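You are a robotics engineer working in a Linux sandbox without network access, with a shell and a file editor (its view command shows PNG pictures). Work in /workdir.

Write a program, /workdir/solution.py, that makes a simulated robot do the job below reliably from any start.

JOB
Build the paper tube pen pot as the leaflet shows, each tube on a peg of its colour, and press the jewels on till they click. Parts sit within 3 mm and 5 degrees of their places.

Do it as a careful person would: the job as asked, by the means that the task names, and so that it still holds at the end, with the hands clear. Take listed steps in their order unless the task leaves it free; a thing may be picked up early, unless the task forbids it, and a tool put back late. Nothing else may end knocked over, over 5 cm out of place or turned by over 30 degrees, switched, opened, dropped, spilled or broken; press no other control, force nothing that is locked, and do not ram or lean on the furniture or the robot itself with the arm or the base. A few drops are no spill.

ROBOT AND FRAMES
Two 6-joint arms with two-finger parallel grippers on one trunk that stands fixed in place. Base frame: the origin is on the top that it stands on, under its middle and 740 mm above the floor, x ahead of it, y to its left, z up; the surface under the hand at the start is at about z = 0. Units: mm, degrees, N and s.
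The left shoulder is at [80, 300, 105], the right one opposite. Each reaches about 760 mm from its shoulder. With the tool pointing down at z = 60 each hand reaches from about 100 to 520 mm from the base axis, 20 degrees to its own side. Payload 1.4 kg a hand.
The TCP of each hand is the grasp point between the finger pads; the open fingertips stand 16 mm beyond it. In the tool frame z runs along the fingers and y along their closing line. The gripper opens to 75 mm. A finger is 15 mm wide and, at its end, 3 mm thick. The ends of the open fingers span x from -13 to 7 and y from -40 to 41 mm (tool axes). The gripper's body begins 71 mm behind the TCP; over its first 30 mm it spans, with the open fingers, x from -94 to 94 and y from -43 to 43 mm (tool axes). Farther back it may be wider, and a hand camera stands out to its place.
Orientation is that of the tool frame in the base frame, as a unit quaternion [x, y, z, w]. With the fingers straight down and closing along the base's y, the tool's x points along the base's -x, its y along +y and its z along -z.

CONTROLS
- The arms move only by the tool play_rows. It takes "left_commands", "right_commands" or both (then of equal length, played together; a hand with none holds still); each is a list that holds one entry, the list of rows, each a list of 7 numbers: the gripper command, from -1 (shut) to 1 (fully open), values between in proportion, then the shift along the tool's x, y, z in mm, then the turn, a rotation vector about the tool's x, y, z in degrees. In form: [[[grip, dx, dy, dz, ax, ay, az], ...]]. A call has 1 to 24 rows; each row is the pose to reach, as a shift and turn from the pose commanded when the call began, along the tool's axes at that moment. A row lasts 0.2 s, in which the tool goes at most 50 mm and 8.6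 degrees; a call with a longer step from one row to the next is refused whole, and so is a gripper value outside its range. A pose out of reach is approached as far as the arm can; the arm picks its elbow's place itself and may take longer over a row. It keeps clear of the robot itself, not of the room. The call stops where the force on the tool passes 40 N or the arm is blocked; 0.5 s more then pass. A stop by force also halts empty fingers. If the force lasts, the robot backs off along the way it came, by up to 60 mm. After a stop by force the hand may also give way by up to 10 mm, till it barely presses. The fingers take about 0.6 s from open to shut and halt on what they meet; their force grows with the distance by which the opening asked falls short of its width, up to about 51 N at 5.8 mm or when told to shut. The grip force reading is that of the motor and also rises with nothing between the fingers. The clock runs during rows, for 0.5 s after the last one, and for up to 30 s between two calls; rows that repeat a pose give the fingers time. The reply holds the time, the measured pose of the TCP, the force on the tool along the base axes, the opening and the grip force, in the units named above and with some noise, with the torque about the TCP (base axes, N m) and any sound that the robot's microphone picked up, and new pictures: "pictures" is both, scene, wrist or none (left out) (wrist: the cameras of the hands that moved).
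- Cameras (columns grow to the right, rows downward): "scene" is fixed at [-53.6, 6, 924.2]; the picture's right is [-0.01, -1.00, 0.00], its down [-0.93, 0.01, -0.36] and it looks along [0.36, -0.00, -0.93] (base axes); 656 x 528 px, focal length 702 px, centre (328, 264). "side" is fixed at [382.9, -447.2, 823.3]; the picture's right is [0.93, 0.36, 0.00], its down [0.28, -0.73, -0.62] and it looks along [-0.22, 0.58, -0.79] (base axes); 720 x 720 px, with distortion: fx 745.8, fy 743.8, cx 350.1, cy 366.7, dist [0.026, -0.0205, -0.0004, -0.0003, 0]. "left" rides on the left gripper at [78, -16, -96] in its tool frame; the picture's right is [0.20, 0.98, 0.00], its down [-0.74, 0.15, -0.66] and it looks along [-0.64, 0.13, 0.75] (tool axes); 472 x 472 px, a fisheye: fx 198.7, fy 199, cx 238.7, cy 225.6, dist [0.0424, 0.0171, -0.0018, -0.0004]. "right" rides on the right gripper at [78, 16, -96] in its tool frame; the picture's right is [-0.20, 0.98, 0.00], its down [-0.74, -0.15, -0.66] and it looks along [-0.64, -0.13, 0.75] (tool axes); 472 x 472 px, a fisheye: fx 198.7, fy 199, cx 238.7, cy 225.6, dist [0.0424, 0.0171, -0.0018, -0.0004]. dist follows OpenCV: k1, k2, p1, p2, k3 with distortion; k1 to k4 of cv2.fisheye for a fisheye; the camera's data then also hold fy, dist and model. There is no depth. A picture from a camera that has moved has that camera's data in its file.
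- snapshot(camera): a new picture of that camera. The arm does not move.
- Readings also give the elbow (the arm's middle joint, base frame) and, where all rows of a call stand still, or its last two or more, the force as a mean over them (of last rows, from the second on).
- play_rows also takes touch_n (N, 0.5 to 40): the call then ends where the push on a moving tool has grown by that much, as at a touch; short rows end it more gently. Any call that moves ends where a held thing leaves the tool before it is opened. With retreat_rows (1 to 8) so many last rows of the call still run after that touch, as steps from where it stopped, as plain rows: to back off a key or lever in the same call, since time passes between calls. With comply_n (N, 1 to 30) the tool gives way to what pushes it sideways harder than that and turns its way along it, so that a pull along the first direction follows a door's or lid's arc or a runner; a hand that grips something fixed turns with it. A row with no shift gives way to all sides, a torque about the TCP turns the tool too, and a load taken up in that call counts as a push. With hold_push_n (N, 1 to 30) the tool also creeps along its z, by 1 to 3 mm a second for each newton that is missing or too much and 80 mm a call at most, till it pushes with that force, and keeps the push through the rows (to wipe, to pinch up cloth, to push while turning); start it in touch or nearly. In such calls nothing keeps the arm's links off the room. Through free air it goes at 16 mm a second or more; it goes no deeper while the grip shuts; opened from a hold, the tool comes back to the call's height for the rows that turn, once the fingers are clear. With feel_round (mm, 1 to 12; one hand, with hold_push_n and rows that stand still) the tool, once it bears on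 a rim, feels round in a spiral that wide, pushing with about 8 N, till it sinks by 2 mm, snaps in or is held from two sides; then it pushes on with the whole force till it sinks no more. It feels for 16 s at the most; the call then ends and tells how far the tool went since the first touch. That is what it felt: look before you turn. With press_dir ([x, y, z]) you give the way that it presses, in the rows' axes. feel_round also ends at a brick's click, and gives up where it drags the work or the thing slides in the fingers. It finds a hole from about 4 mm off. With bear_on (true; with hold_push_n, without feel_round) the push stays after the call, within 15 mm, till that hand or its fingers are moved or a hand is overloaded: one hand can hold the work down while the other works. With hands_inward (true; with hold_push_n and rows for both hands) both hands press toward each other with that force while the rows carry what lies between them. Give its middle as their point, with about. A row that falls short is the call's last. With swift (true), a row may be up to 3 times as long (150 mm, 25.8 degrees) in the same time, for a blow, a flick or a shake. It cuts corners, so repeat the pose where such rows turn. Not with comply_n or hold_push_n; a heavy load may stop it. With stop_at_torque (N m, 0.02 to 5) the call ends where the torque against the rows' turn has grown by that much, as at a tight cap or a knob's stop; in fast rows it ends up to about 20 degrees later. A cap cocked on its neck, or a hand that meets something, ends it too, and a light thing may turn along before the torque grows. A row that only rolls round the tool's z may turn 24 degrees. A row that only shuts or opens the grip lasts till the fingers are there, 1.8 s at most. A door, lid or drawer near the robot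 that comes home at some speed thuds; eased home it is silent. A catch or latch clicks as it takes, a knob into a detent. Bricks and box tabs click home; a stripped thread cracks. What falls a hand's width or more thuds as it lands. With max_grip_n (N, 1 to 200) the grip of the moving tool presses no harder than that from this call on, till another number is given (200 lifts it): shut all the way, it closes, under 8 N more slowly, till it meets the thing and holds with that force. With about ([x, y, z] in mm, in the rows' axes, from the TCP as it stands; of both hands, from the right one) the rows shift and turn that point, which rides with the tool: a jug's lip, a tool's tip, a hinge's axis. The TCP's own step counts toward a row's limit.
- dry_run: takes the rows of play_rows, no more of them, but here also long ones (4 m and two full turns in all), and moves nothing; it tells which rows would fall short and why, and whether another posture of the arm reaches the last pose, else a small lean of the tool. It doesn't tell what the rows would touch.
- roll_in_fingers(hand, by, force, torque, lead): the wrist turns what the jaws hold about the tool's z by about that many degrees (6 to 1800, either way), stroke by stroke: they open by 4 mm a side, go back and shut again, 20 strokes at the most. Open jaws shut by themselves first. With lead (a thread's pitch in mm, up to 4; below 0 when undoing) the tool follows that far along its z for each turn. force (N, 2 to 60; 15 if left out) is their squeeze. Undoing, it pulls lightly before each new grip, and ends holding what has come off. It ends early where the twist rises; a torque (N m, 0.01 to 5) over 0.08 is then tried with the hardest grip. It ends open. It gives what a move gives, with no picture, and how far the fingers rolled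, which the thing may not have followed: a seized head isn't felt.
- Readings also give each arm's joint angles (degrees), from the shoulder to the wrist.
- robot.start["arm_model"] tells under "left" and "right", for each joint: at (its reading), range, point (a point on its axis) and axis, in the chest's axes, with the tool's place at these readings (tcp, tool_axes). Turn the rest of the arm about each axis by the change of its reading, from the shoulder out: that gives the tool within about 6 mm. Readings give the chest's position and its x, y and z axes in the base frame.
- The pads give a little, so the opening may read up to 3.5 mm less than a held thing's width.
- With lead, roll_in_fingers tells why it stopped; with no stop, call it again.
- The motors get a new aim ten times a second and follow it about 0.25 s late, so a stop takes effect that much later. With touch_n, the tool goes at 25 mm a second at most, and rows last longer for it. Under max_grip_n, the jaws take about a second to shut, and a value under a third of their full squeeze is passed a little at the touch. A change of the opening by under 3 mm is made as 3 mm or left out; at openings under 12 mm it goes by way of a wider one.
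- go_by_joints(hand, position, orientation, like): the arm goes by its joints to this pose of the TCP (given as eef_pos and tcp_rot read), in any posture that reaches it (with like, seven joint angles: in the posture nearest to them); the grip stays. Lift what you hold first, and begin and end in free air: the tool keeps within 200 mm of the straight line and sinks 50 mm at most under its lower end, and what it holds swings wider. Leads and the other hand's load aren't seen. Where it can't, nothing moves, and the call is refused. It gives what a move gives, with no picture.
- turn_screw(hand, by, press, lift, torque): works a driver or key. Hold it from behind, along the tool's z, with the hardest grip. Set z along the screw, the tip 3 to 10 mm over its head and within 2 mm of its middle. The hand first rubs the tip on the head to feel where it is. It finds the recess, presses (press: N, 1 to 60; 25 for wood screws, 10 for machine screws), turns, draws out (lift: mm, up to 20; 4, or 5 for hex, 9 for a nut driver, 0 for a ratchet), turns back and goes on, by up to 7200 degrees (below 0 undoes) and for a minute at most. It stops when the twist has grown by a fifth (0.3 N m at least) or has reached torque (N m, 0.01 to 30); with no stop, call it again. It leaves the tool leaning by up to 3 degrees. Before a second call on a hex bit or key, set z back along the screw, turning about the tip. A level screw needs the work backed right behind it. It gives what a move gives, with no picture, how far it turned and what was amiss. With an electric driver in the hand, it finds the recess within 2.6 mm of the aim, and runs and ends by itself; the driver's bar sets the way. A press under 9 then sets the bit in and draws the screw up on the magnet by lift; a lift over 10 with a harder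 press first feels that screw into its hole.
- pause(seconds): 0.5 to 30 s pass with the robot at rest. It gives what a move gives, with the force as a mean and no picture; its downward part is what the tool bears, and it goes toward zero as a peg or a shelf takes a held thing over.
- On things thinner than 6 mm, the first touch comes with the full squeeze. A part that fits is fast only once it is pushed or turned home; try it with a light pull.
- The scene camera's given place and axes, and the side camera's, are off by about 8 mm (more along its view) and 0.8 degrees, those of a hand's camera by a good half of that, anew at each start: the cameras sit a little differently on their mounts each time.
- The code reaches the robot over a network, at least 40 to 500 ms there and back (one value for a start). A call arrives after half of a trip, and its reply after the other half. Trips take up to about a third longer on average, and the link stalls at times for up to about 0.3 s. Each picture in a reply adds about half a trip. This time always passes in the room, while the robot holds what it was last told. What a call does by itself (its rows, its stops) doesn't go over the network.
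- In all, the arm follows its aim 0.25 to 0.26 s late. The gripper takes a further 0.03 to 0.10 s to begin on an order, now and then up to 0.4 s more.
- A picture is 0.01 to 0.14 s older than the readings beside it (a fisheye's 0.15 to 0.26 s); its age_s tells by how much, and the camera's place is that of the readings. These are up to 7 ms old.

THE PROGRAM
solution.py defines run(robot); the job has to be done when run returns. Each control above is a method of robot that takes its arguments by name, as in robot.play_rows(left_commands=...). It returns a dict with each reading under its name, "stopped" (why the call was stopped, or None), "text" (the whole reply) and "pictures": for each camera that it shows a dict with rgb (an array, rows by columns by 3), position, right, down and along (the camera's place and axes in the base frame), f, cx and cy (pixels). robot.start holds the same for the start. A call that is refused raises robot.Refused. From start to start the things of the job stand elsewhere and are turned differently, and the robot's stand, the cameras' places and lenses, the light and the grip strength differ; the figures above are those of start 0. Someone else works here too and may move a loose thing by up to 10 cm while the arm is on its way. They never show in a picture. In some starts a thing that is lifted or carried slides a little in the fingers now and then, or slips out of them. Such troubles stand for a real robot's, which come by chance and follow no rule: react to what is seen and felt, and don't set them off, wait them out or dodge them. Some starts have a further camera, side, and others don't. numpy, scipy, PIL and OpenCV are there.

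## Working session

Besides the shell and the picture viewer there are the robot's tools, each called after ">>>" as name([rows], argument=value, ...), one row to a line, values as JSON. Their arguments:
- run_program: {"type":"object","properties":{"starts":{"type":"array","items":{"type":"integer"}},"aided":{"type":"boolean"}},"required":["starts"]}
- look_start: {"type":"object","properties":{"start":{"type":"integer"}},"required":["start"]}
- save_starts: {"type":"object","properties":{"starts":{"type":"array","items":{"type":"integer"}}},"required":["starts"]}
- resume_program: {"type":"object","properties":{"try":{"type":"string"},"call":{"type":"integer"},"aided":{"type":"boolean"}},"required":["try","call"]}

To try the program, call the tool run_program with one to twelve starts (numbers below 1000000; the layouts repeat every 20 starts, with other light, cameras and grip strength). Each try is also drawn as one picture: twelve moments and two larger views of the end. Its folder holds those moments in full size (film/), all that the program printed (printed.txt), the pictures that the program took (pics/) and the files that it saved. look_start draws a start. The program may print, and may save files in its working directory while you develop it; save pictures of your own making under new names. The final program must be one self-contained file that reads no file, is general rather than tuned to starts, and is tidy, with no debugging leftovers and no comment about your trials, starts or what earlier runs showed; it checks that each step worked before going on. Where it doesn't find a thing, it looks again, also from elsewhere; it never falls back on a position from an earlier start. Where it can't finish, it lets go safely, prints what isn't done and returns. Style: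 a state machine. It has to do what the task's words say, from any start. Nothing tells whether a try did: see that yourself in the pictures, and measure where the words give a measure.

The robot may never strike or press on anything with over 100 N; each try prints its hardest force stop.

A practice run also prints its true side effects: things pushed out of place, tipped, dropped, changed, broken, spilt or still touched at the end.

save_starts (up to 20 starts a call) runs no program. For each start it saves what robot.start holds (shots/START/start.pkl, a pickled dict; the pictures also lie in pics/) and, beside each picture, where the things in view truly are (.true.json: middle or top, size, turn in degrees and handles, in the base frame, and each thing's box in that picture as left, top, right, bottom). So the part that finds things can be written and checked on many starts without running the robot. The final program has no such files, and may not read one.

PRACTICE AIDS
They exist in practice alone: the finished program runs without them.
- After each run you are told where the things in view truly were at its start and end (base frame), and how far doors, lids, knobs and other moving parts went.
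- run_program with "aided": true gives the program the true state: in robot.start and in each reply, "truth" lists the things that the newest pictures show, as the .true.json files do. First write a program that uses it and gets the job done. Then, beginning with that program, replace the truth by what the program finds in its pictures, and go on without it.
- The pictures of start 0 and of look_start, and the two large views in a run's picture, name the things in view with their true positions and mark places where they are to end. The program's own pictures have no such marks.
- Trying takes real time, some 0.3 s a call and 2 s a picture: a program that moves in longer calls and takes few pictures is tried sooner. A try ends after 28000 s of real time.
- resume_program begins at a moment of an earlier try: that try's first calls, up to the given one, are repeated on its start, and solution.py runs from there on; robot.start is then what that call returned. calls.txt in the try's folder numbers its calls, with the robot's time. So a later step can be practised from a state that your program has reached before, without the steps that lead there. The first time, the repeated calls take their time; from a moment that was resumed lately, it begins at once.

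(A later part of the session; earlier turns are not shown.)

```bash
cd /workdir && cat p1_core.py p2_arm.py
```

```text
import copy

import cv2
import numpy as np
from scipy.ndimage import gaussian_filter
from scipy.optimize import least_squares
from scipy.spatial.transform import Rotation

# The kit, in mm, in the mat's frame: origin on the table under the pot's middle,
# u toward the leaflet, v to the left, z up.
MAT_Z = 8.0
MAT_U, MAT_V = (-80.0, 220.0), (-254.0, 254.0)
GRID_U, GRID_V, GRID = (-50.0, 200.0), (-215.0, 235.0), 50.0
BASE_HALF, BASE_Z = 60.0, 22.0
PEARLS, PEARL_Z = 57.4, 23.0
PEG_RING, PEG_Z, SLOT_Z = 41.0, 58.0, 52.0
TUBE_R, TUBE_BORE, TUBE_LEN = 9.8, 7.6, 90.0
RIM_R, RIM_HOLE, RIM_HIGH, RIM_COLLAR = 50.7, 27.0, 18.0, 8.0
STUD_RING, STUD_R, STUD_HIGH = 40.0, 2.8, 5.0
CARD_HALF, CARD_THICK, CARD_LEN, CARD_CORNER = 25.0, 3.0, 120.0, 3.5
JEWEL_R, JEWEL_COLLAR, JEWEL_TABLE, JEWEL_HIGH = 8.8, 9.0, 4.5, 16.0
LEAFLET_U, LEAFLET_SLOPE = 238.0, 61.0
WALL_U, ELBOW_ROOM, ELBOW_BEND = 420.0, 520.0, 29.0
STIFFNESS = np.array([240.0, 330.0, 330.0, 45.0, 37.0, 17.0])  # N m per radian, joint by joint

COLOURS = ("gold", "black", "purple")
UP = np.array([0.0, 0.0, 1.0])
DOWN = np.diag([-1.0, 1.0, -1.0])

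# A finger's sections along the tool's z: (z, x of its flared edge, thickness).
FINGER = np.array([[-54, -92, 27], [-42, -75, 20], [-29, -54, 13], [-13, -32, 6.5], [-4, -21.5, 5], [16, -4.5, 2.5]])
FINGER_FRONT = 7.2
FINGERTIP = np.array([1.0, 0.0, 16.0])
PADS = np.array([[1, 0, 0, 0], [0, 1, 0, 0], [0, 0, 1, 9], [0, 0, 0, 1.0]])
# Outline of the open fingers as the left hand's camera sees it (tool axes).
FINGER_OUTLINE = np.array([
    [[7.5, -50.9, -29.7], [7.4, -44.1, -13.1], [6.7, -39.6, 14.5],
     [5.5, -37.5, 16.0], [-3.4, -37.1, 16.0], [-21.3, -37.2, -3.9]],
    [[-18.5, 37.6, 1.3], [-5.0, 37.6, 16.2], [5.4, 37.5, 16.0],
     [6.8, 39.4, 14.6], [7.8, 43.2, -13.0], [7.8, 49.5, -28.2]]])


class Trouble(Exception):
    """A step did not work."""


class BadGrip(Trouble):
    """The held part has to be set down and taken anew."""


# ---------------------------------------------------------------- geometry

def turn(vector):
    return Rotation.from_rotvec(np.asarray(vector, float), degrees=True).as_matrix()


def turn_of(matrix):
    return Rotation.from_matrix(matrix).as_rotvec(degrees=True)


def pose(place=(0, 0, 0), axes=np.eye(3)):
    """A 4 x 4 pose, or a stack of them."""
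    out = np.zeros(np.broadcast_shapes(np.shape(place)[:-1], np.shape(axes)[:-2]) + (4, 4))
    out[..., :3, :3], out[..., :3, 3], out[..., 3, 3] = axes, place, 1
    return out


def inverse(t):
    return np.linalg.inv(t)


def apply(t, points):
    place = t[:3, 3] if t.ndim == 2 else t[..., None, :3, 3]
    return np.asarray(points, float) @ np.swapaxes(t[..., :3, :3], -1, -2) + place


def shifted(t, by):
    return pose(t[..., :3, 3] + by, t[..., :3, :3])


def nudged(t, by):
    """Shift by[:3] and turn by[3:] about the pose's own origin, along the outer axes."""
    return pose(t[:3, 3] + by[..., :3], turn(by[..., 3:]) @ t[:3, :3])


def gap(a, b):
    """The nudge that takes pose a to pose b."""
    return np.r_[b[:3, 3] - a[:3, 3], turn_of(b[:3, :3] @ a[:3, :3].T)]


def tool_axes(heading, pitch):
    """Fingers down and leaning by pitch toward heading, closing level."""
    return turn(np.multiply.outer(heading, UP)) @ turn(np.multiply.outer(pitch, [0, -1, 0])) @ DOWN


def spun(angles):
    """Poses turned about z by these angles."""
    return pose(axes=turn(np.multiply.outer(angles, UP)))


def grid(*axes):
    return np.stack(np.meshgrid(*axes, indexing="ij"), -1).reshape(-1, len(axes)).astype(float)


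def nudges(**steps):
    """All combinations of the listed shifts (x, y, z) and turns (rx, ry, rz)."""
    return grid(*(steps.get(k, [0]) for k in ("x", "y", "z", "rx", "ry", "rz")))


def span(most, step):
    return np.arange(-most, most + step / 2, step)


def length(v):
    return np.linalg.norm(v, axis=-1)


def unit(v):
    return v / (np.linalg.norm(v, axis=-1, keepdims=True) + 1e-12)


def circle(radius, z=0.0, count=24, start=0.0):
    a = np.radians(start) + np.arange(count) * 2 * np.pi / count
    return np.stack([radius * np.cos(a), radius * np.sin(a), np.full(count, z)], -1)


def wrap(angle, period=360.0):
    return (angle + period / 2) % period - period / 2


# ---------------------------------------------------------------- cameras

def sample(image, pixels):
    pixels = np.asarray(pixels, np.float32)
    flat = pixels.reshape(-1, 2)
    padded = np.vstack([flat, np.zeros((1000 - len(flat) % 1000, 2), np.float32)])
    out = cv2.remap(image, padded.reshape(-1, 1000, 2), None, cv2.INTER_LINEAR)
    out = out.reshape((-1,) + image.shape[2:])[:len(flat)]
    return out.reshape(pixels.shape[:-1] + image.shape[2:])


class View:
    """A picture with its lens and the camera's pose."""

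    def __init__(self, picture):
        self.rgb = picture["rgb"].astype(np.float32)
        self.smooth = cv2.GaussianBlur(self.rgb, (0, 0), 0.6)
        self.logs = np.log(self.smooth + 12)
        axes = np.array([picture["right"], picture["down"], picture["along"]], float).T
        self.pose = pose(picture["position"], Rotation.from_matrix(axes).as_matrix())
        self.focal = np.array([picture["f"], picture.get("fy", picture["f"])])
        self.centre = np.array([picture["cx"], picture["cy"]])
        self.dist = np.r_[picture.get("dist", []), np.zeros(5)][:5]
        self.fisheye = picture.get("model") == "fisheye"
        self.tool, self.opening, self.sure = None, 0.0, True

    def at(self, new_pose):
        other = copy.copy(self)
        other.pose = new_pose
        return other

    @property
    def eye(self):
        return self.pose[:3, 3]

    def _bend(self, x, y):
        k, r2 = self.dist, x * x + y * y
        return (1 + r2 * (k[0] + r2 * (k[1] + r2 * k[4])),
                2 * k[2] * x * y + k[3] * (r2 + 2 * x * x),
                k[2] * (r2 + 2 * y * y) + 2 * k[3] * x * y)

    def _stretch(self, angle):
        k, a2 = self.dist, np.minimum(angle * angle, 2.5)
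        return 1 + a2 * (k[0] + a2 * (k[1] + a2 * (k[2] + a2 * k[3])))

    def project(self, points):
        v = (np.asarray(points, float) - self.eye) @ self.pose[:3, :3]
        if self.fisheye:
            r = np.hypot(v[..., 0], v[..., 1]) + 1e-9
            angle = np.arctan2(r, v[..., 2])
            flat = v[..., :2] * (angle * self._stretch(angle) / r)[..., None]
        else:
            x, y = v[..., 0] / v[..., 2], v[..., 1] / v[..., 2]
            gain, dx, dy = self._bend(x, y)
            flat = np.stack([x * gain + dx, y * gain + dy], -1)
        return flat * self.focal + self.centre

    def own_rays(self, pixels):
        flat = (np.asarray(pixels, float) - self.centre) / self.focal
        if self.fisheye:
            angle = r = np.hypot(flat[..., 0], flat[..., 1]) + 1e-9
            for _ in range(8):
                angle = r / self._stretch(angle)
            return np.concatenate([flat * (np.sin(angle) / r)[..., None], np.cos(angle)[..., None]], -1)
        x, y = flat[..., 0], flat[..., 1]
        for _ in range(6):
            gain, dx, dy = self._bend(x, y)
            x, y = (flat[..., 0] - dx) / gain, (flat[..., 1] - dy) / gain
        return unit(np.stack([x, y, np.ones_like(x)], -1))

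    def on_level(self, pixels, z):
        rays = self.own_rays(pixels) @ self.pose[:3, :3].T
        return self.eye + rays * ((z - self.eye[2]) / np.minimum(rays[..., 2], -1e-3))[..., None]

    def shows(self, pixels):
        size = np.array(self.rgb.shape[1::-1])
        inside = ((pixels > 2) & (pixels < size - 3)).all(-1)
        if self.fisheye:
            inside &= np.linalg.norm(pixels - self.centre, axis=-1) < 0.49 * size[0]
        return inside

    def colours(self, points):
        return sample(self.rgb, self.project(points))

    def hand_mask(self):
        """The pixels that the camera's own hand covers."""
        mask = np.zeros(self.rgb.shape[:2], np.uint8)
        if self.tool is not None:
            half = self.opening / 2
            shapes = [[[x, s * (half + y), z] for z, back, thick in pair for x in (back, FINGER_FRONT) for y in (0, thick)]
                      for pair in zip(FINGER[:-1], FINGER[1:]) for s in (1, -1)]
            for corners in shapes + [grid([-94, 8], np.linspace(-66, 66, 5), [-54, -75, -135])]:
                pixels = self.project(apply(self.tool, corners)).astype(np.int32)
                cv2.fillConvexPoly(mask, cv2.convexHull(pixels), 255)
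        return cv2.dilate(mask, np.ones((5, 5), np.uint8))


# ---------------------------------------------------------------- where a camera is, by the mat's grid

def is_mat_blue(c):
    r, g, b = c[..., 0], c[..., 1], c[..., 2]
    return (b > 1.25 * r + 4) & (g > 1.1 * r) & (b > 1.1 * g) & (g - r > 0.25 * (b - r))


def on_open_mat(p, margin=0.0):
    u, v = p[..., 0], p[..., 1]
    return ((u > MAT_U[0] + margin) & (u < MAT_U[1] - margin) & (np.abs(v) < MAT_V[1] - margin)
            & (np.maximum(np.abs(u), np.abs(v)) > BASE_HALF - 3))


class GridMarks:
    """The thin light lines on blue in one picture, as rays in the camera's axes."""

    def __init__(self, view):
        smooth = cv2.GaussianBlur(view.rgb, (0, 0), 0.8)
        light = np.log(cv2.GaussianBlur(view.rgb @ np.float32([0.6, 0.4, 0]), (0, 0), 1.0) + 12)
        d1, d2 = np.float32([[-0.5, 0, 0.5]]), np.float32([[1, -2, 1]])
        gx, gy, xx, yy = (cv2.filter2D(light, -1, k) for k in (d1, d1.T, d2, d2.T))
        xy = cv2.filter2D(gx, -1, d1.T)
        bend = (xx + yy) / 2 - np.hypot((xx - yy) / 2, xy)
        at = np.nonzero(bend < -0.02)
        angle = 0.5 * np.arctan2(-2 * xy[at], (yy - xx)[at])
        normal = np.stack([np.cos(angle), np.sin(angle)], -1)
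        step = -((gx[at] * normal[:, 0] + gy[at] * normal[:, 1]) / bend[at])[:, None] * normal
        pixels = np.stack(at[::-1], -1) + step
        a, b, mid = (sample(smooth, pixels + s * normal) for s in (2.7, -2.7, 0))
        good = ((np.abs(step).max(1) < 0.55) & is_mat_blue(a) & is_mat_blue(b)
                & (mid[:, 0] > np.maximum(a[:, 0], b[:, 0]) + 3)
                & (np.abs(np.log((a[:, 2] + 5) / (b[:, 2] + 5))) < 0.2))
        pixels, normal = pixels[good], normal[good]
        self.count = len(pixels)
        self.rays = np.array([view.own_rays(pixels + s) for s in (0, 0.5 * normal, normal[:, ::-1] * [0.5, -0.5])])
        blue = cv2.erode(is_mat_blue(smooth).astype(np.uint8), np.ones((3, 3), np.uint8))
        self.blue = view.own_rays(np.argwhere(blue[::6, ::6])[:, ::-1] * 6.0)

    @staticmethod
    def hits(places, axes, rays):
        v = rays @ np.swapaxes(axes, 1, 2)
        return v * ((MAT_Z - places[:, 2:3]) / np.minimum(v[..., 2], -0.01))[..., None]

    def settle(self, places, axes, scales, count=None):
        """Pull several guesses of the camera's pose onto the grid; rate each."""
        rays = self.rays[:, np.linspace(0, self.count - 1, min(count or self.count, self.count)).astype(int)]
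        prior = np.diag([15.0 ** -2] * 3 + [5.0 ** -2] * 3)
        x = np.zeros((len(places), 6))
        for scale in scales:
            p, r = places + x[:, :3], turn(x[:, 3:]) @ axes
            v, across, along = (self.hits(p, r, k) for k in rays)
            across, along, spot = 2 * (across - v), 2 * (along - v), p[:, None] + v
            runs_u = np.abs(along[..., 0]) > np.abs(along[..., 1])
            value, step_a, step_b, reach = (np.where(runs_u, k[..., 1], k[..., 0]) for k in (spot, across, along, v))
            first, last = (np.where(runs_u, GRID_V[i], GRID_U[i]) for i in (0, 1))
            line = np.clip(first + np.round((value - first) / GRID) * GRID, first, last)
            per_pixel = np.hypot(step_a, step_b) + 1e-6
            miss = (value - line) / per_pixel
            slope = np.stack([~runs_u, runs_u, -reach / v[..., 2]], -1)
            jac = np.concatenate([slope, np.radians(np.cross(v, slope))], -1) / per_pixel[..., None]
            usable = on_open_mat(spot, 13) & (np.abs(step_b) < 0.45 * np.hypot(along[..., 0], along[..., 1]))
            weighted = np.swapaxes(jac * (4 * usable / (1 + (miss / scale) ** 2) ** 2)[..., None], 1, 2)
            info = weighted @ jac + prior
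            x = x - np.linalg.solve(info, weighted @ miss[..., None] + (x @ prior)[..., None])[..., 0]
        p, r = places + x[:, :3], turn(x[:, 3:]) @ axes
        return p, r, (usable & (np.abs(miss) < 0.8)).mean(1), info

    def blue_share(self, places, axes):
        return on_open_mat(places[:, None] + self.hits(places, axes, self.blue), -4).mean(1)

    def best(self, places, axes, handicap=None, least=0.55):
        """(pose, covariance) of the guess that fits best, or None."""
        if self.count < 80:
            return None
        p, r, share, _ = self.settle(places, axes, (6, 6, 4, 3, 2, 1.2, 0.8), 250)
        k = np.argmax(share + self.blue_share(p, r) - (handicap(p, r) if handicap else 0))
        p, r, share, info = self.settle(p[k:k + 1], r[k:k + 1], (1.5, 1, 0.7, 0.6, 0.6))
        if share[0] < least or share[0] * self.count < 70:
            return None
        return pose(p[0], r[0]), np.linalg.inv(info[0])


def find_mat(view):
    """The mat's pose in the base frame and the fixed camera's pose over the mat; None if it isn't seen."""
    marks = GridMarks(view)
    if marks.count < 150:
        return None
    spots = view.eye + marks.hits(view.eye[None], view.pose[None, :3, :3], marks.rays[0])[0]
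    turns = turn(np.arange(0, 360, 0.5)[:, None] * UP)
    waves = np.array([np.exp(2j * np.pi * (spots @ r)[:, :2] / GRID).sum(0) for r in turns])
    guesses = []
    for k in np.abs(waves[:180]).sum(1).argmax() + np.arange(0, 720, 180):
        zero = np.angle(waves[k]) * GRID / (2 * np.pi) - [GRID_U[0], GRID_V[0]]
        cells = np.round((np.median(spots @ turns[k], 0)[:2] - zero) / GRID) + grid(span(5, 1), span(5, 1))
        guesses += [pose(turns[k] @ [u, v, 0], turns[k]) for u, v in zero + GRID * cells]
    eyes = np.array([inverse(g) @ view.pose for g in guesses])
    eyes = eyes[np.argsort(-marks.blue_share(eyes[:, :3, 3], eyes[:, :3, :3]))[:12]]
    found = marks.best(eyes[:, :3, 3], eyes[:, :3, :3], least=0.4)
    if found is None:
        return None
    mat = view.pose @ inverse(found[0])
    level = turn([0, 0, np.degrees(np.arctan2(mat[1, 0], mat[0, 0]))])
    return pose((view.eye - level @ found[0][:3, 3]) * [1, 1, 0], level), found[0]


def locate(view, pivot, wide):
    """The camera's true pose near view.pose, which is mostly wrong by a turn about pivot."""
    angles = np.array([-6, -3, 0, 3, 6.0]) if wide else np.array([-1.5, 0, 1.5])
    turns = turn(grid(angles, angles, angles))
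    places, axes = pivot + turns @ (view.eye - pivot), turns @ view.pose[:3, :3]
    own_pivot = apply(inverse(view.pose), pivot)
    marks = GridMarks(view)

    def handicap(p, r):
        return (np.linalg.norm(p + r @ own_pivot - pivot, axis=1) / (250.0 if wide else 60.0)) ** 2

    found = marks.best(places, axes, handicap)
    if found is not None and wide:
        steps = np.array([[u, v, 0] for u in (0, -GRID, GRID) for v in (0, -GRID, GRID)])
        found = marks.best(found[0][:3, 3] + steps, np.tile(found[0][:3, :3], (9, 1, 1)), handicap)
    return found


def fit_mount(view, mirror):
    """The hand camera's true pose on the tool, from the open fingers' outline in view."""
    spots, runs = [], []
    for finger in FINGER_OUTLINE * [1, mirror, 1]:
        for a, b in zip(finger[:-1], finger[1:]):
            count = int(np.clip(np.linalg.norm(b - a) / 1.5, 3, 10))
            spots.append(a + (np.arange(count)[:, None] + 0.5) / count * (b - a))
            runs.append(np.tile(unit(b - a), (count, 1)))
    spots, runs = np.vstack(spots), np.vstack(runs)
    normal = mirror * unit(view.project(spots + 0.1 * runs) - view.project(spots))[:, ::-1] * [1, -1]
    light = cv2.GaussianBlur(view.rgb.max(2), (0, 0), 0.6)
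    logs = np.log(light + 10)
    wide = np.arange(-12, 12.1, 1.0)
    tries = grid(wide, wide, np.arange(-15, 15.1, 3)) @ view.pose[:3, :3].T
    pixels = view.project(spots[None] - tries[:, None])
    rating = np.clip(sample(logs, pixels + 1.5 * normal) - sample(logs, pixels - 1.5 * normal), -0.3, 0.5).mean(1)
    x = np.r_[tries[np.argmax(rating)], 0, 0, 0]
    steps = np.arange(-2.5, 2.51, 0.25)
    for _ in range(3):
        pixels = view.at(nudged(view.pose, x)).project(spots)
        profile = sample(light, pixels[:, None] + steps[:, None] * normal[:, None])
        rise = np.maximum(np.diff(profile, axis=1), 0) ** 2
        edge = pixels + ((rise * (steps[1:] - 0.125)).sum(1) / (rise.sum(1) + 1e-6))[:, None] * normal
        weight = np.clip((profile[:, -1] - profile[:, 0]) / 25, 0, 1)

        def misses(y):
            off = ((view.at(nudged(view.pose, y)).project(spots) - edge) * normal).sum(1)
            return np.r_[weight * off / 0.3, y[:3] / 20, y[3:] / 0.2]

        x = least_squares(misses, x, loss="cauchy").x
    return nudged(view.pose, x), rating.max()


# ---------------------------------------------------------------- arms

class Chain:
    """An arm's links, from the robot's arm model, in the base frame."""

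    def __init__(self, model, chest):
        used = [i for i, (low, high) in enumerate(model["range"]) if high > low]
        self.range = np.array(model["range"], float)[used]
        self.range[2, 0] = max(self.range[2, 0], ELBOW_BEND)
        self.at = np.array(model["at"], float)[used]
        self.points = np.array(model["point"], float)[used] + chest
        self.axes = unit(np.array(model["axis"], float)[used])
        self.tool = pose(np.array(model["tcp"]) + chest,
                         Rotation.from_matrix(np.array(model["tool_axes"]).T).as_matrix())
        self.square = np.array([0, 0, 90, 90, 90, 0.0])
        tool, p, a = self.forward(self.square)
        self.foot = p[0]
        self.signs = np.sign([a[0, 2], a[1, 1], a[2, 1], a[3, 1], a[4, 0], a[5, 2]])
        wrist = np.array([p[5, 0], p[5, 1], p[4, 2]])
        self.wrist = apply(inverse(tool), wrist)
        self.shoulder, self.upper, self.fore, self.neck = (
            complex(d[0], d[2]) for d in (p[1] - p[0], p[2] - p[1], p[3] - p[2], wrist - p[3]))

    def forward(self, joints):
        """Tool pose, and a point and the axis of each joint."""
        t, points, axes = np.eye(4), [], []
        for point, axis, angle in zip(self.points, self.axes, joints - self.at):
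            points.append(apply(t, point))
            axes.append(t[:3, :3] @ axis)
            r = cv2.Rodrigues(axis * np.radians(angle))[0]
            t = t @ pose(point - r @ point, r)
        return t @ self.tool, np.array(points), np.array(axes)

    def solve(self, tools):
        """For tool poses: the joint angles (the elbow straight if too far), and the points that the arm's links run through."""
        wrist = tools[:, :3, 3] + tools[:, :3, :3] @ self.wrist
        d = wrist - self.foot
        swing = np.arctan2(d[:, 1], d[:, 0])
        own = turn(np.degrees(-swing)[:, None] * UP) @ tools[:, :3, :3] @ DOWN
        pitch = np.arctan2(own[:, 0, 2], own[:, 2, 2])
        lean = -np.arcsin(np.clip(own[:, 1, 2], -1, 1))
        roll = np.arctan2(own[:, 1, 0], own[:, 1, 1])
        end = np.hypot(d[:, 0], d[:, 1]) + 1j * d[:, 2] - self.neck * np.exp(-1j * pitch)
        span = end - self.shoulder
        cosine = (abs(span) ** 2 + abs(self.upper) ** 2 - abs(self.fore) ** 2) / (2 * abs(span) * abs(self.upper))
        upper = abs(self.upper) * np.exp(1j * (np.angle(span) + np.arccos(np.clip(cosine, -1, 1))))
        first, second = -np.angle(upper / self.upper), -np.angle((span - upper) / self.fore)
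        turns = np.stack([swing, first, second - first, pitch - second, lean, roll], -1)
        joints = self.square + self.signs * np.degrees(turns)
        centre = np.hypot(d[:, 0], d[:, 1]) + 1j * d[:, 2]
        flat = np.stack([0 * end - 40j, 0 * end + self.shoulder, self.shoulder + upper, end, centre,
                         centre + 60 * np.exp(-1j * pitch)], 1)
        return joints, self.foot + np.stack([flat.real * np.cos(swing)[:, None], flat.real * np.sin(swing)[:, None],
                                             flat.imag], -1)

    def give(self, tool):
        """How far the soft joints' aim has to lie beyond this pose for each newton that the tool presses down."""
        _, points, axes = self.forward(self.solve(tool[None])[0][0])
        levers = np.cross(axes, tool[:3, 3] - points)
        angles = -levers[:, 2] / 1000 / STIFFNESS
        return np.r_[angles @ levers, np.degrees(angles @ axes)]

    def room(self, joints):
        """Degrees to the nearest joint limit."""
        return np.minimum(joints - self.range[:, 0], self.range[:, 1] - joints).min(-1)


class Drift:
    """How the tool's true pose departs from the read one, learnt from the hand's pictures.

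    It has shares for each joint, for sag, for the hand on its wrist and the arm on its stand, and a local one.
    """

    SPREAD = np.r_[[1.5] * 6, [0.4] * 3, [2.0] * 3, [2.0] * 3, [10.0] * 3, [0.8] * 3]
    LOCAL = np.diag([0.8 ** 2] * 3 + [0.15 ** 2] * 3)
    PLAY = np.diag([0.5 ** 2] * 3 + [0.1 ** 2] * 3)
    GUESS = np.diag([1.5 ** 2] * 3 + [0.4 ** 2] * 3)
    MIDDLE = np.array([280.0, 0, 0])

    def __init__(self, chain):
        self.chain, self.seen, self.weights = chain, [], None
        self.stand = self.hand = np.eye(4)

    def _terms(self, read):
        joints = self.chain.solve(read[None])[0][0]
        _, points, axes = self.chain.forward(joints)
        place, r, eye, none = read[:3, 3], read[:3, :3], np.eye(3), np.zeros((3, 3))
        by_joint = np.hstack([np.radians(np.cross(axes, place - points)), axes])
        sag = by_joint[1:4] * np.linalg.norm((place - points[1:4])[:, :2], axis=1)[:, None] / 200
        columns = np.vstack([by_joint, sag, np.hstack([r.T, none]), np.hstack([none, r.T]), np.hstack([eye, none]),
                             np.hstack([np.radians(np.cross(eye, place - self.MIDDLE)), eye])])
        return columns.T * self.SPREAD, joints

    def _link(self, terms, joints):
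        near = np.exp(-(((joints[:, None] - self.joints[None]) / 18.0) ** 2).sum(-1) / 2)
        return terms @ self.terms.T + np.kron(near, self.LOCAL)

    def learn(self, read, true, doubt):
        self.seen = self.seen[-39:] + [(*self._terms(read), gap(read, true), doubt + self.PLAY)]
        self.terms = np.vstack([s[0] for s in self.seen])
        self.joints = np.array([s[1] for s in self.seen])
        link = self._link(self.terms, self.joints)
        for i, s in enumerate(self.seen):
            link[6 * i:6 * i + 6, 6 * i:6 * i + 6] += s[3]
        self.weights = np.linalg.solve(link, np.concatenate([s[2] for s in self.seen]))
        shares = self.SPREAD * (self.weights @ self.terms)
        self.hand = nudged(np.eye(4), shares[9:15])
        self.stand = nudged(pose(self.MIDDLE), shares[15:]) @ pose(-self.MIDDLE)

    def error(self, read):
        if self.weights is None:
            return np.zeros(6)
        terms, joints = self._terms(read)
        return self._link(terms, joints[None]) @ self.weights

    def true_of(self, read):
        return nudged(read, self.error(read))

    def read_of(self, true):
        read = true
        for _ in range(3):
            read = nudged(true, -self.error(read))
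        return read


class Arm:
    """One arm, moved by true tool poses in the mat's frame."""

    def __init__(self, robot, name, mat):
        self.robot, self.name, self.mat = robot, name, mat
        self.side = 1 if name == "left" else -1
        self.chain = Chain(robot.start["arm_model"][name], np.array(robot.start["chest position"]))
        self.drift = Drift(self.chain)
        self.foot = apply(inverse(mat), self.chain.foot)
        self.ahead = -np.degrees(np.arctan2(mat[1, 0], mat[0, 0]))
        self.reply, self.unseen, self.clicked = robot.start, None, False
        self.grip = 1.0
        self.given_mount = self.mount = inverse(self.read) @ View(robot.start["pictures"][name]).pose
        self.tool = inverse(mat) @ self.read

    def reading(self, what):
        return self.reply[f"{self.name}_{what}"]

    @property
    def read(self):
        return pose(self.reading("eef_pos"), Rotation.from_quat(self.reading("tcp_rot")).as_matrix())

    @property
    def opening(self):
        return self.reading("opening")

    @property
    def shut(self):
        return self.grip <= -1

    def posture(self, tools):
        """For true tool poses: degrees to the nearest joint limit, the roll, and the links' points."""
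        frame = inverse(self.drift.stand) @ self.mat
        joints, links = self.chain.solve(np.vstack([frame @ np.vstack([tools, [self.tool]]) @ inverse(self.drift.hand),
                                                    [self.read]]))
        joints = joints[:-2] + np.clip(joints[-1] - joints[-2], -7, 7)
        return self.chain.room(joints), joints[:, 5], apply(inverse(frame), links[:-2])

    def play(self, goals, opening=None, speed=35.0, rest=1, look=True, slack=9.0, **options):
        """Run through goals (poses as read); returns why it ended early, if it did."""
        if opening is not None:
            self.grip = float(np.clip(opening / 37.5 - 1, -1, 1))
        stations, last = [], self.read
        for goal in goals:
            d = gap(last, goal)
            count = int(max(1, np.ceil(length(d[:3]) / speed), np.ceil(length(d[3:]) / 7)))
            stations += [nudged(last, d * k / count) for k in range(1, count + 1)]
            last = goal
        stations += [last] * rest
        why, command = None, self.read
        while stations and not why:
            now, stations = stations[:24], stations[24:]
            steps = inverse(command) @ np.array(now)
            rows = [[self.grip, *map(float, t[:3, 3]), *map(float, turn_of(t[:3, :3]))] for t in steps]
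            self.reply = self.robot.play_rows(**{f"{self.name}_commands": [rows]}, **options,
                                              pictures="wrist" if look and not stations else "none")
            self.unseen = self.reply.get("pictures", {}).get(self.name)
            command, why = now[-1], self.reply["stopped"]
            self.clicked |= any(sound in str(self.reply.get("heard")) for sound in ("snap", "click"))
            if not why and length(gap(command, self.read)[:3]) > slack:
                why = "the arm fell short"
        self.tool = inverse(self.mat) @ self.drift.true_of(self.read)
        return why

    def go(self, tools, **options):
        """Move through true poses, beginning from where the tool is now known to be."""
        odd = gap(self.drift.read_of(self.mat @ self.tool), self.read)
        fades = [np.exp(-length(t[:3, 3] - self.tool[:3, 3]) / 60) for t in tools]
        return self.play([nudged(self.drift.read_of(self.mat @ t), odd * k) for t, k in zip(tools, fades)], **options)

    def picture(self):
        """The picture that came with the last move, or a new one."""
        picture, self.unseen = self.unseen, None
        return View(picture or self.robot.snapshot(camera=self.name)["pictures"][self.name])

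    def calibrate(self, views):
        """Find the camera's place on the tool in pictures of the open fingers."""
        mean = views[0].at(self.given_mount)
        mean.rgb = np.mean([v.rgb for v in views], 0)
        mount, rating = fit_mount(mean, self.side)
        if rating > 0.25:
            self.mount = mount
        return rating > 0.25

    def posed(self, view, wide):
        """A picture of the hand's camera, posed by the mat's grid, which also corrects self.tool."""
        read = view.pose @ inverse(self.given_mount)
        tool = guess = inverse(self.mat) @ self.drift.true_of(read)
        trained = len(self.drift.seen) > 2
        found = locate(view.at(guess @ self.mount), guess[:3, 3], wide or not trained)
        if found is not None:
            tool = found[0] @ inverse(self.mount)
            lever = np.eye(6)
            lever[:3, 3:] = np.radians(np.cross(np.eye(3), tool[:3, 3] - found[0][:3, 3])).T
            carry = np.kron(np.eye(2), self.mat[:3, :3]) @ lever
            doubt = 2 * carry @ found[1] @ carry.T
            if trained and length(gap(guess, tool)[:3]) > (25 if wide else 7):
                tool, found = guess, None
            else:
                self.drift.learn(read, self.mat @ tool, doubt)
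                trust = np.linalg.solve(2 * lever @ found[1] @ lever.T + Drift.GUESS, gap(guess, tool))
                tool = nudged(guess, Drift.GUESS @ trust) if trained else tool
        self.tool = tool
        view = view.at(tool @ self.mount)
        view.tool, view.opening, view.sure = tool, self.opening, found is not None
        return view

    def see(self):
        """A posed picture; if it doesn't agree with the readings, the arm rests and looks again."""
        view = self.posed(self.picture(), wide=False)
        if not view.sure:
            self.play([], rest=3)
            view = self.posed(self.picture(), wide=True)
        return view
```

```bash
cd /workdir && cat p3_parts.py p4_space.py
```

```text
# ---------------------------------------------------------------- parts (own frame: origin under the middle, z up)

def hoop(radius, z, count, facing=None, eye=None):
    """Points and directions along a level circle; facing +1 or -1 keeps the half toward or away from the eye."""
    points = circle(radius, z, count)
    both = np.stack([points, np.cross(UP, points) / radius], 1)
    return both if facing is None else both[facing * points[:, :2] @ unit(eye[:2]) > 0.15 * radius]


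def stretch(a, b, count):
    a, b = np.asarray(a, float), np.asarray(b, float)
    return np.stack([a + (np.arange(count)[:, None] + 0.5) / count * (b - a), np.tile(unit(b - a), (count, 1))], 1)


def flanks(radius, low, high, count, eye):
    """The two sides of an upright cylinder's outline."""
    far = length(eye[:2])
    if far < 1.3 * radius:
        return np.zeros((0, 2, 3))
    angles = np.arctan2(eye[1], eye[0]) + np.array([1, -1]) * np.arccos(radius / far)
    feet = radius * np.stack([np.cos(angles), np.sin(angles), 0 * angles], -1)
    return np.vstack([stretch(p + low * UP, p + high * UP, count) for p in feet])


def with_radius(points, radius):
    return np.c_[points, np.full(len(points), radius)]


def post(a, b, radius, top):
    return [*a[:2], *b[:2], radius, top]


def grips(pitches, spot, depth, heading=0.0):
    """Tool poses at these pitches, the pads centred on spot and their lowest corner depth below it."""
    pitches = np.asarray(pitches, float)
    tip = np.stack([0.5 * depth * (np.tan(np.radians(pitches)) - np.tan(np.radians(41 - pitches))), 0 * pitches,
                    5.5 * np.abs(np.sin(np.radians(pitches))) - depth], -1)
    axes = tool_axes(0 * pitches, pitches)
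    return pose(spot) @ spun(heading) @ pose(tip - axes @ FINGERTIP, axes)


STUDS = circle(STUD_RING, RIM_HIGH, 4, 45)


class Part:
    """A piece of the kit, and how it is handled.

    grips: tool poses that hold it; pitch: the best of their pitches, and the departure from it that costs 1;
    turns: angles about its axis that change nothing; width: between the pads; opening, squeeze: of the fingers;
    lift, drop: heights of the straight way up from its stand and down to its place;
    free: which shifts and turns a hand's picture tells where it stands;
    play, slides: how it may stir and how it may slide in the fingers; regrip: whether a slide calls for a new grip;
    misfits: how it may miss its place; leaning, narrow: the grips and the opening that get it out of a tight place;
    ends: the ways up in which it can stand.
    """

    ridge, regrip, pitch, ends = False, False, (20.0, 25.0), np.eye(4)[None]
    free, play = np.array([1, 1, 0, 0, 0, 0]), np.array([0.7, 0.5, 0.7, 0.6, 1, 0.5])
    slides = nudges(x=span(9, 1.5), z=np.arange(-4.5, 13, 1.5), ry=span(24, 1.5))
    misfits = nudges(z=np.arange(-2, 30.0))

    def __init__(self, place, colour=None):
        self.pose, self.colour, self.placed = place, colour, False

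    @property
    def spot(self):
        return self.pose[:3, 3]

    @property
    def middle(self):
        return apply(self.pose, self.high / 2 * UP)

    @property
    def tilt(self):
        return np.degrees(np.arccos(np.clip(self.pose[2, 2], -1, 1)))

    @property
    def fallen(self):
        return self.tilt > 12

    def tight_grips(self):
        return spun(np.arange(0, 360, 7.5))[:, None] @ self.leaning

    def posts(self):
        return [post(p, p, r, p[2] + r) for p, r in zip(apply(self.pose, self.balls[:, :3]), self.balls[:, 3])]


class Base(Part):
    name, ridge, free = "base", True, np.array([1, 1, 0, 0, 0, 1])

    def outline(self, eye):
        corners = circle(PEARLS * 2 ** 0.5, PEARL_Z - MAT_Z, 4, 45)
        return np.vstack([stretch(a, b, 47) for a, b in zip(corners, np.roll(corners, 1, 0))])

    def pegs(self):
        return apply(self.pose, circle(PEG_RING, BASE_Z - MAT_Z, 12, 15))

    def posts(self):
        corners = apply(self.pose, circle(30 * 2 ** 0.5, 0, 4, 45))
        stops = apply(self.pose @ spun(np.arange(0, 360, 90.0)), [[63.5, -14, 0], [63.5, 14, 0]])
        return ([post(a, b, 31, BASE_Z) for a, b in zip(corners, np.roll(corners, 1, 0))]
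                + [post(a, b, 5.5, BASE_Z - 3) for a, b in stops]
                + [post(p, p, 7, PEG_Z) for p in self.pegs()]
                + [post(*apply(self.pose, [[0, -20, 0], [0, 20, 0]]), 7, SLOT_Z)])


class Tube(Part):
    name, width, opening, squeeze, high = "tube", 2 * TUBE_R, 36.0, 12.0, TUBE_LEN
    grips = grips([14, 22, 30, 38, 46, 6], [0, 0, TUBE_LEN - 8], 8.5)
    leaning, narrow, ends = grips, 30.0, np.array([np.eye(4), pose(TUBE_LEN * UP, DOWN)])
    turns, lift, drop = np.arange(0, 360, 15.0), (0, 20, 55, 102), (20, 45, 100)
    balls = np.vstack([with_radius(grid([0], [0], np.linspace(TUBE_R, TUBE_LEN - TUBE_R, 9)), TUBE_R),
                       with_radius(circle(TUBE_R - 2, 2, 8), 2)])

    @property
    def free(self):
        return np.array([1, 1, 1, 1, 1, 0]) if self.tilt > 3 else Part.free

    def tight_grips(self):
        if not self.fallen:
            return super().tight_grips()
        heading = np.degrees(np.arctan2(self.pose[1, 2], self.pose[0, 2]))
        spots = apply(self.pose, grid([0], [0], np.linspace(13, TUBE_LEN - 13, 5)))
        tools = np.vstack([grips(span(36, 6), spot, 6.5, heading + side) for spot in spots for side in (0, 180)])
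        return inverse(self.pose) @ tools[None]

    def outline(self, eye):
        top = [hoop(TUBE_R, TUBE_LEN, 24), hoop(TUBE_BORE, TUBE_LEN, 20)] if eye[2] > TUBE_LEN else [
            hoop(TUBE_R, TUBE_LEN, 40, 1, eye)]
        foot = [hoop(TUBE_R, 0, 40, 1, eye)] if eye[2] > 0 else [hoop(TUBE_R, 0, 24), hoop(TUBE_BORE, 0, 20)]
        return np.vstack(top + foot + [flanks(TUBE_R, 2, TUBE_LEN - 2, 24, eye)])

    def posts(self):
        a, b = apply(self.pose, [[0, 0, 0], [0, 0, TUBE_LEN]])
        return [post(a, b, TUBE_R, max(a[2], b[2]) + TUBE_R * np.sin(np.radians(self.tilt)))]


class Rim(Part):
    name, width, opening, squeeze, high = "rim", 26.5, 44.0, 40.0, RIM_HIGH + STUD_HIGH
    grips = np.vstack([spun(a) @ grips([14, 22, 30, 38, 6], [39.5, 0, RIM_HIGH], 14.0, h)
                       for a in (0.0, 30.0, 60.0) for h in (90.0, -90.0)])
    leaning, narrow = grips[:10], 37.0
    turns, lift, drop = np.arange(0, 360, 90.0), (0, 14, 40, 80, 128), (0, 15, 36)
    free, play = np.array([1, 1, 0.5, 0, 0, 0]), np.array([1, 0.5, 1, 3, 3, 3])
    slides = nudges(x=span(6, 2), z=span(6, 2), rx=span(20, 2.5), ry=span(15, 3))
    misfits = nudges(x=span(6, 2), y=span(6, 2), z=np.arange(0, 9, 2), rx=span(4, 4), ry=span(4, 4))
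    balls = np.vstack([with_radius(circle(RIM_R - 3, RIM_HIGH - 4, 36), 6), with_radius(circle(29, 3, 24), 3)])

    def outline(self, eye):
        return np.vstack([hoop(RIM_R, RIM_HIGH, 72), hoop(RIM_HOLE, RIM_HIGH, 60)])

    def studs(self):
        return apply(self.pose, STUDS)

    def posts(self):
        ring = apply(self.pose, circle(40, RIM_HIGH, 16))
        return [post(a, b, 12.5, max(a[2], b[2])) for a, b in zip(ring, np.roll(ring, 1, 0))]


class Divider(Part):
    name, width, opening, squeeze, high = "divider", CARD_THICK, 22.0, 40.0, CARD_LEN
    grips = grips([22, 30, 38, 46, 54, 14], [0, 0, CARD_LEN - 9], 9.0, 90.0)
    turns, lift, drop = np.array([0, 180.0]), (0, 30, 55), (0, 30, 70, 110)
    regrip, free = True, np.array([1, 0, 0, 0, 0, 1])
    misfits = nudges(y=span(6, 1.5), z=np.arange(-1, 33.0), rx=span(3, 1.5))
    balls = with_radius(grid([0], np.linspace(-22, 22, 6), np.linspace(3, CARD_LEN - 3, 12)), 3)

    def outline(self, eye):
        front, y, top = np.sign(eye[0]) * CARD_THICK / 2, CARD_HALF, CARD_LEN
        sides = [stretch([x, s * y, 4], [x, s * y, top - 4], 30)
                 for s in (1, -1) for x in [-front if s * eye[1] > y else front]]
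        ends = [stretch([x, 4 - y, z], [x, y - 4, z], 16) for x, z in ((-front, top), (front, 0))]
        near = np.sign(eye[1]) * y
        corners = [stretch([-0.6, near, z], [0.6, near, z], count) for z, count in ((top, 12), (CARD_CORNER, 8))
                   if abs(eye[1]) > 3 * abs(eye[0])]
        return np.vstack(sides + ends + corners)

    def posts(self):
        if self.tilt > 20:
            return super().posts()
        ends = apply(self.pose, grid([0], [-CARD_HALF + 1, CARD_HALF - 1], [CARD_LEN]))
        return [post(*ends, 2, ends[:, 2].max())]


class Jewel(Part):
    name, width, opening, squeeze, high = "jewel", 2 * JEWEL_R, 29.0, 45.0, JEWEL_HIGH
    leaning = np.vstack([pose([0, -a / 10, 7 + abs(a) / 5], turn([a, 0, 0])) @ grips([14, 22, 30, 38, 46], [0, 0, 0], 5.0)
                         for a in (0, 7, -7, 12, -12)])
    narrow = 25.5
    grips = grips([14, 22, 30, 38, 6], [0, 0, 7], 5.0)
    turns, lift, drop = np.arange(0, 360, 15.0), (0, 14, 40, 80, 130), (0, 14, 30)
    regrip, pitch, misfits = True, (13.0, 9.0), nudges(z=span(2, 1))
    balls = np.vstack([[0, 0, 8, 8.5], with_radius(circle(JEWEL_R - 3, 3, 8), 3)])

    def outline(self, eye):
        return np.vstack([hoop(JEWEL_R, 0, 36, 1, eye), flanks(JEWEL_R, 0, JEWEL_COLLAR, 4, eye),
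                          hoop(JEWEL_R - 0.7, JEWEL_COLLAR, 30, 1, eye), hoop(JEWEL_TABLE, JEWEL_HIGH, 20, -1, eye)])

    def posts(self):
        middle = apply(self.pose, [0, 0, 8])
        return [post(middle, middle, JEWEL_R + 0.5, middle[2] + 8)]


class Crown(Part):
    """The rim together with the jewels on these of its studs."""

    free = np.array([1, 1, 0.5, 0, 0, 1])

    def __init__(self, rim, seats):
        super().__init__(rim.pose)
        self.pieces = [(rim, np.zeros(3))] + [(Jewel(None), STUDS[seat]) for seat in seats]

    def outline(self, eye):
        return np.vstack([piece.outline(eye - spot) + [spot, 0 * spot] for piece, spot in self.pieces])


# ---------------------------------------------------------------- free space

def finger_at(z):
    return np.interp(z, FINGER[:, 0], FINGER[:, 1]), np.interp(z, FINGER[:, 0], FINGER[:, 2])


def hand_balls(opening, camera):
    """The hand as balls (x, y, z, radius) in the tool's frame: finely, and in a few big ones."""
    fine = []
    for z in (16, 11, 6, 1, -4, -10, -16, -23, -30, -38, -46, -54, -64):
        back, thick = finger_at(z)
        xs = np.linspace(back, FINGER_FRONT, int((FINGER_FRONT - back) / (5.0 if z > -12 else 9.0)) + 2)
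        faces = [s * (opening / 2 + t) for s in (1, -1) for t in (0, thick)]
        fine.append(grid(xs, faces, [z], [np.clip(-z / 12, 0, 3)]))
    fine.append(grid(np.linspace(-85, -1, 8), np.linspace(-34, 34, 7), [-75], [10]))
    wide = max(43.0, opening / 2 + 28) - 14
    big = np.array([[-43, 0, -100, 42], [-43, 0, -135, 40], [*camera + [5, 0, -3], 25]]
                   + [[*k * camera + (1 - k) * np.array([-12, 0, -125]), 12] for k in (0.2, 0.4, 0.6, 0.8)])
    coarse = [grid([-78, -8], [-wide, 0, wide], [-62], [22]), grid([-6], [-opening / 2, opening / 2], [0], [18])]
    return np.vstack(fine + [big]), np.vstack(coarse + [big])


def link_balls(links):
    """An arm as balls, from its links' points: foot and upper arm (8), then forearm and wrist."""
    foot, shoulder, elbow, end, wrist, knuckle = np.moveaxis(links, -2, 0)
    balls = [(foot, 46)] + [(shoulder + k * (elbow - shoulder), r)
                            for k, r in zip(np.linspace(0, 1, 7), (46, 40, 38, 38, 38, 46, 52))]
    balls += [(elbow + k * (end - elbow), 48) for k in np.linspace(0.2, 1, 5)] + [(wrist, 45), (knuckle, 42)]
    return np.stack([np.concatenate([p, np.full(p.shape[:-1] + (1,), r)], -1) for p, r in balls], -2)


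def carried(tools, balls):
    places = apply(tools, balls[:, :3])
    return np.concatenate([places, np.broadcast_to(balls[:, 3:], places.shape[:-1] + (1,))], -1)


def between(a, b):
    """The least gap between two sets of balls, for each of a stack of them."""
    a, b = a[..., :, None, :], b[..., None, :, :]
    return (length(a[..., :3] - b[..., :3]) - a[..., 3] - b[..., 3]).min((-1, -2))


def post_gaps(points, posts):
    """The distance to the nearest post. A post stands on a stretch: (u, v, u, v, radius, top)."""
    points = points.astype(np.float32)
    out = np.full(points.shape[:-1], 99.0, np.float32)
    for u0, v0, u1, v1, radius, top in np.float32(posts):
        near = ((points[..., 2] < top + 70) & (np.abs(points[..., 0] - (u0 + u1) / 2) < abs(u1 - u0) / 2 + radius + 70)
                & (np.abs(points[..., 1] - (v0 + v1) / 2) < abs(v1 - v0) / 2 + radius + 70))
        u, v, z = (points[near] - np.float32([u0, v0, top])).T
        k = np.clip((u * (u1 - u0) + v * (v1 - v0)) / ((u1 - u0) ** 2 + (v1 - v0) ** 2 + 1e-6), 0, 1)
        aside = np.hypot(u - k * (u1 - u0), v - k * (v1 - v0)) - radius
        out[near] = np.minimum(out[near], np.hypot(np.maximum(aside, 0), np.maximum(z, 0))
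                               + np.minimum(np.maximum(aside, z), 0))
    return out


class Space:
    """What one arm has to keep clear of, with what it holds."""

    def __init__(self, arm, other, posts, opening, load=None):
        self.arm, self.posts, self.leeway = arm, posts, 0.0
        self.fine, self.coarse = hand_balls(opening, arm.mount[:3, 3])
        self.load = np.zeros((0, 4)) if load is None else load
        self.trunk = inverse(arm.mat)[:2, 3]
        self.sideways = max(ELBOW_ROOM, abs(arm.foot[1]) + 95)
        self.other = np.vstack([link_balls(other.posture(other.tool[None])[2][0]),
                                carried(other.tool, hand_balls(other.opening, other.mount[:3, 3])[1])])

    def clearance(self, tools, least_room=-10.0):
        """The least gap in mm for each tool pose, less a margin to the robot itself; and the joints' room."""
        room, _, links = self.arm.posture(tools)
        out = np.full(len(tools), -99.0)
        fit = room > least_room
        if fit.any():
            tools, links = tools[fit], link_balls(links[fit])
            hand = carried(tools, np.vstack([self.coarse, self.load[::3]]))
            balls = np.concatenate([carried(tools, np.vstack([self.fine, self.load])), links[:, 4:]], 1)
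            slope = np.radians(LEAFLET_SLOPE)
            leaflet = (LEAFLET_U - balls[..., 0]) * np.sin(slope) + balls[..., 2] * np.cos(slope)
            things = np.minimum.reduce([post_gaps(balls[..., :3], self.posts), leaflet, WALL_U - balls[..., 0],
                                        balls[..., 2] - MAT_Z + 3, self.sideways - np.abs(balls[..., 1])])
            whole = np.concatenate([hand, links[:, 3:]], 1)
            trunk = post_gaps(whole[..., :3], [[*self.trunk, *self.trunk, r, top] for r, top in ((52, 115), (24, 900))])
            body = np.minimum.reduce([between(hand, links[:, :8]), between(whole, self.other) - 12,
                                      (trunk - whole[..., 3]).min(1) - 6])
            out[fit] = np.minimum((things - balls[..., 3]).min(1), body - 6)
        return out, room

    def cost(self, tools, margin):
        """How ill each pose suits the arm and its camera; infinite if it is out of reach or nearer than margin."""
        gaps, room = self.clearance(tools, 0.0)
        roll = self.arm.posture(tools)[1]
        eyes = tools @ self.arm.mount
        rays = unit(grid(np.linspace(-1.2, 1.2, 7), [-1.6, -1.0, -0.6, -0.3], [1]))
        floor = eyes[:, None, :3, 3] + GridMarks.hits(eyes[:, :3, 3], eyes[:, :3, :3], rays)
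        blind = np.maximum(0.4 - on_open_mat(floor, 10).mean(1), 0)
        cost = (np.clip(1 - (gaps - margin) / 10, 0, 1) ** 2 * 3 + np.clip(1 - room / 12, 0, 1) ** 2 * 3
                + (roll / 90) ** 2 + 8 * blind)
        return np.where(np.minimum(gaps - margin, room - 2.5) >= -self.leeway, cost, np.inf)

    def _polar(self, tool, order="ZYX"):
        d = tool[:3, 3] - self.arm.foot * [1, 1, 0]
        swing = self.arm.ahead + wrap(np.degrees(np.arctan2(d[1], d[0])) - self.arm.ahead)
        own = Rotation.from_matrix(turn(-swing * UP) @ tool[:3, :3] @ DOWN).as_euler(order, degrees=True)
        return np.r_[swing, np.hypot(d[0], d[1]), d[2], own[[order.index(k) for k in "ZYX"]]]

    def tools_at(self, polar, order="ZYX"):
        """Tool poses from (swing, reach, height, heading off the swing, minus pitch, lean), turned in this order."""
        own = Rotation.from_euler(order, polar[:, [3 + "ZYX".index(k) for k in order]], degrees=True).as_matrix()
        return shifted(spun(polar[:, 0]) @ pose(polar[:, [1, 1, 2]] * [1, 0, 1], own @ DOWN), self.arm.foot * [1, 1, 0])

    def _leg(self, a, b, step, order):
        size = np.abs(b - a) * [np.radians(max(a[1], b[1])), 1, 1, 2.2, 2.2, 2.2]
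        count = int(max(length(size[:3]), length(size[3:])) / step) + 1
        return self.tools_at(a + np.arange(1, count + 1)[:, None] / count * (b - a), order)

    def _ways(self, goal):
        """Ways to goal, the plainest first: those that keep a held part upright, and those that suit the wrist's joints."""
        ends = {order: (self._polar(self.arm.tool, order), self._polar(goal, order)) for order in ("ZYX", "YXZ")}
        for order, (start, end) in ends.items():
            yield [start, end], order
            for rise, pitch in grid([0, 15, 30, 50, 75, 105], [0, 12, 24]):
                top = max(start[2], end[2]) + rise
                yield [start] + [np.r_[c[:2], top, c[3], c[4] - pitch, c[5]] for c in (start, end)] + [end], order
        chance = np.random.default_rng(0)
        for spread in np.linspace(0.4, 1.6, 300):
            jolts = chance.normal(size=(3, 6)) * [8, 35, 35, 20, 10, 0] * spread + [0, 0, 25, 0, -8, 0]
            for order, (start, end) in ends.items():
                yield [start, start + jolts[0] * 0.6, (start + end) / 2 + jolts[1], end + jolts[2] * 0.6, end], order

    def route(self, goal, margin=8.0):
        """Tool poses that lead clear of everything from where the tool is to goal."""
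        gaps, rooms = self.clearance(np.array([self.arm.tool, goal]))
        if rooms[1] < 0:
            raise Trouble("that place is out of reach")
        tight, cramped = np.minimum(gaps - 1, margin), min(rooms.min() - 0.5, 2)
        for way, order in self._ways(goal):
            for i, (a, b) in enumerate(zip(way[:-1], way[1:])):
                tools = self._leg(a, b, 9.0, order)
                need = np.full(len(tools), margin)
                for k, leg in ((0, 0), (1, len(way) - 2)):
                    if i == leg:
                        off = length(tools[:, :3, 3] - (self.arm.tool, goal)[k][:3, 3])
                        need = np.minimum(need, tight[k] + 0.4 * np.maximum(off - 30, 0))
                gaps, rooms = self.clearance(tools)
                if (gaps < need).any() or rooms.min() < cramped:
                    break
            else:
                legs = [self._leg(a, b, 30.0, order) for a, b in zip(way[:-1], way[1:]) if np.abs(a - b).max() > 0.1]
                return [t for leg in legs for t in (*leg, leg[-1])]
        raise Trouble("there is no free way")
```

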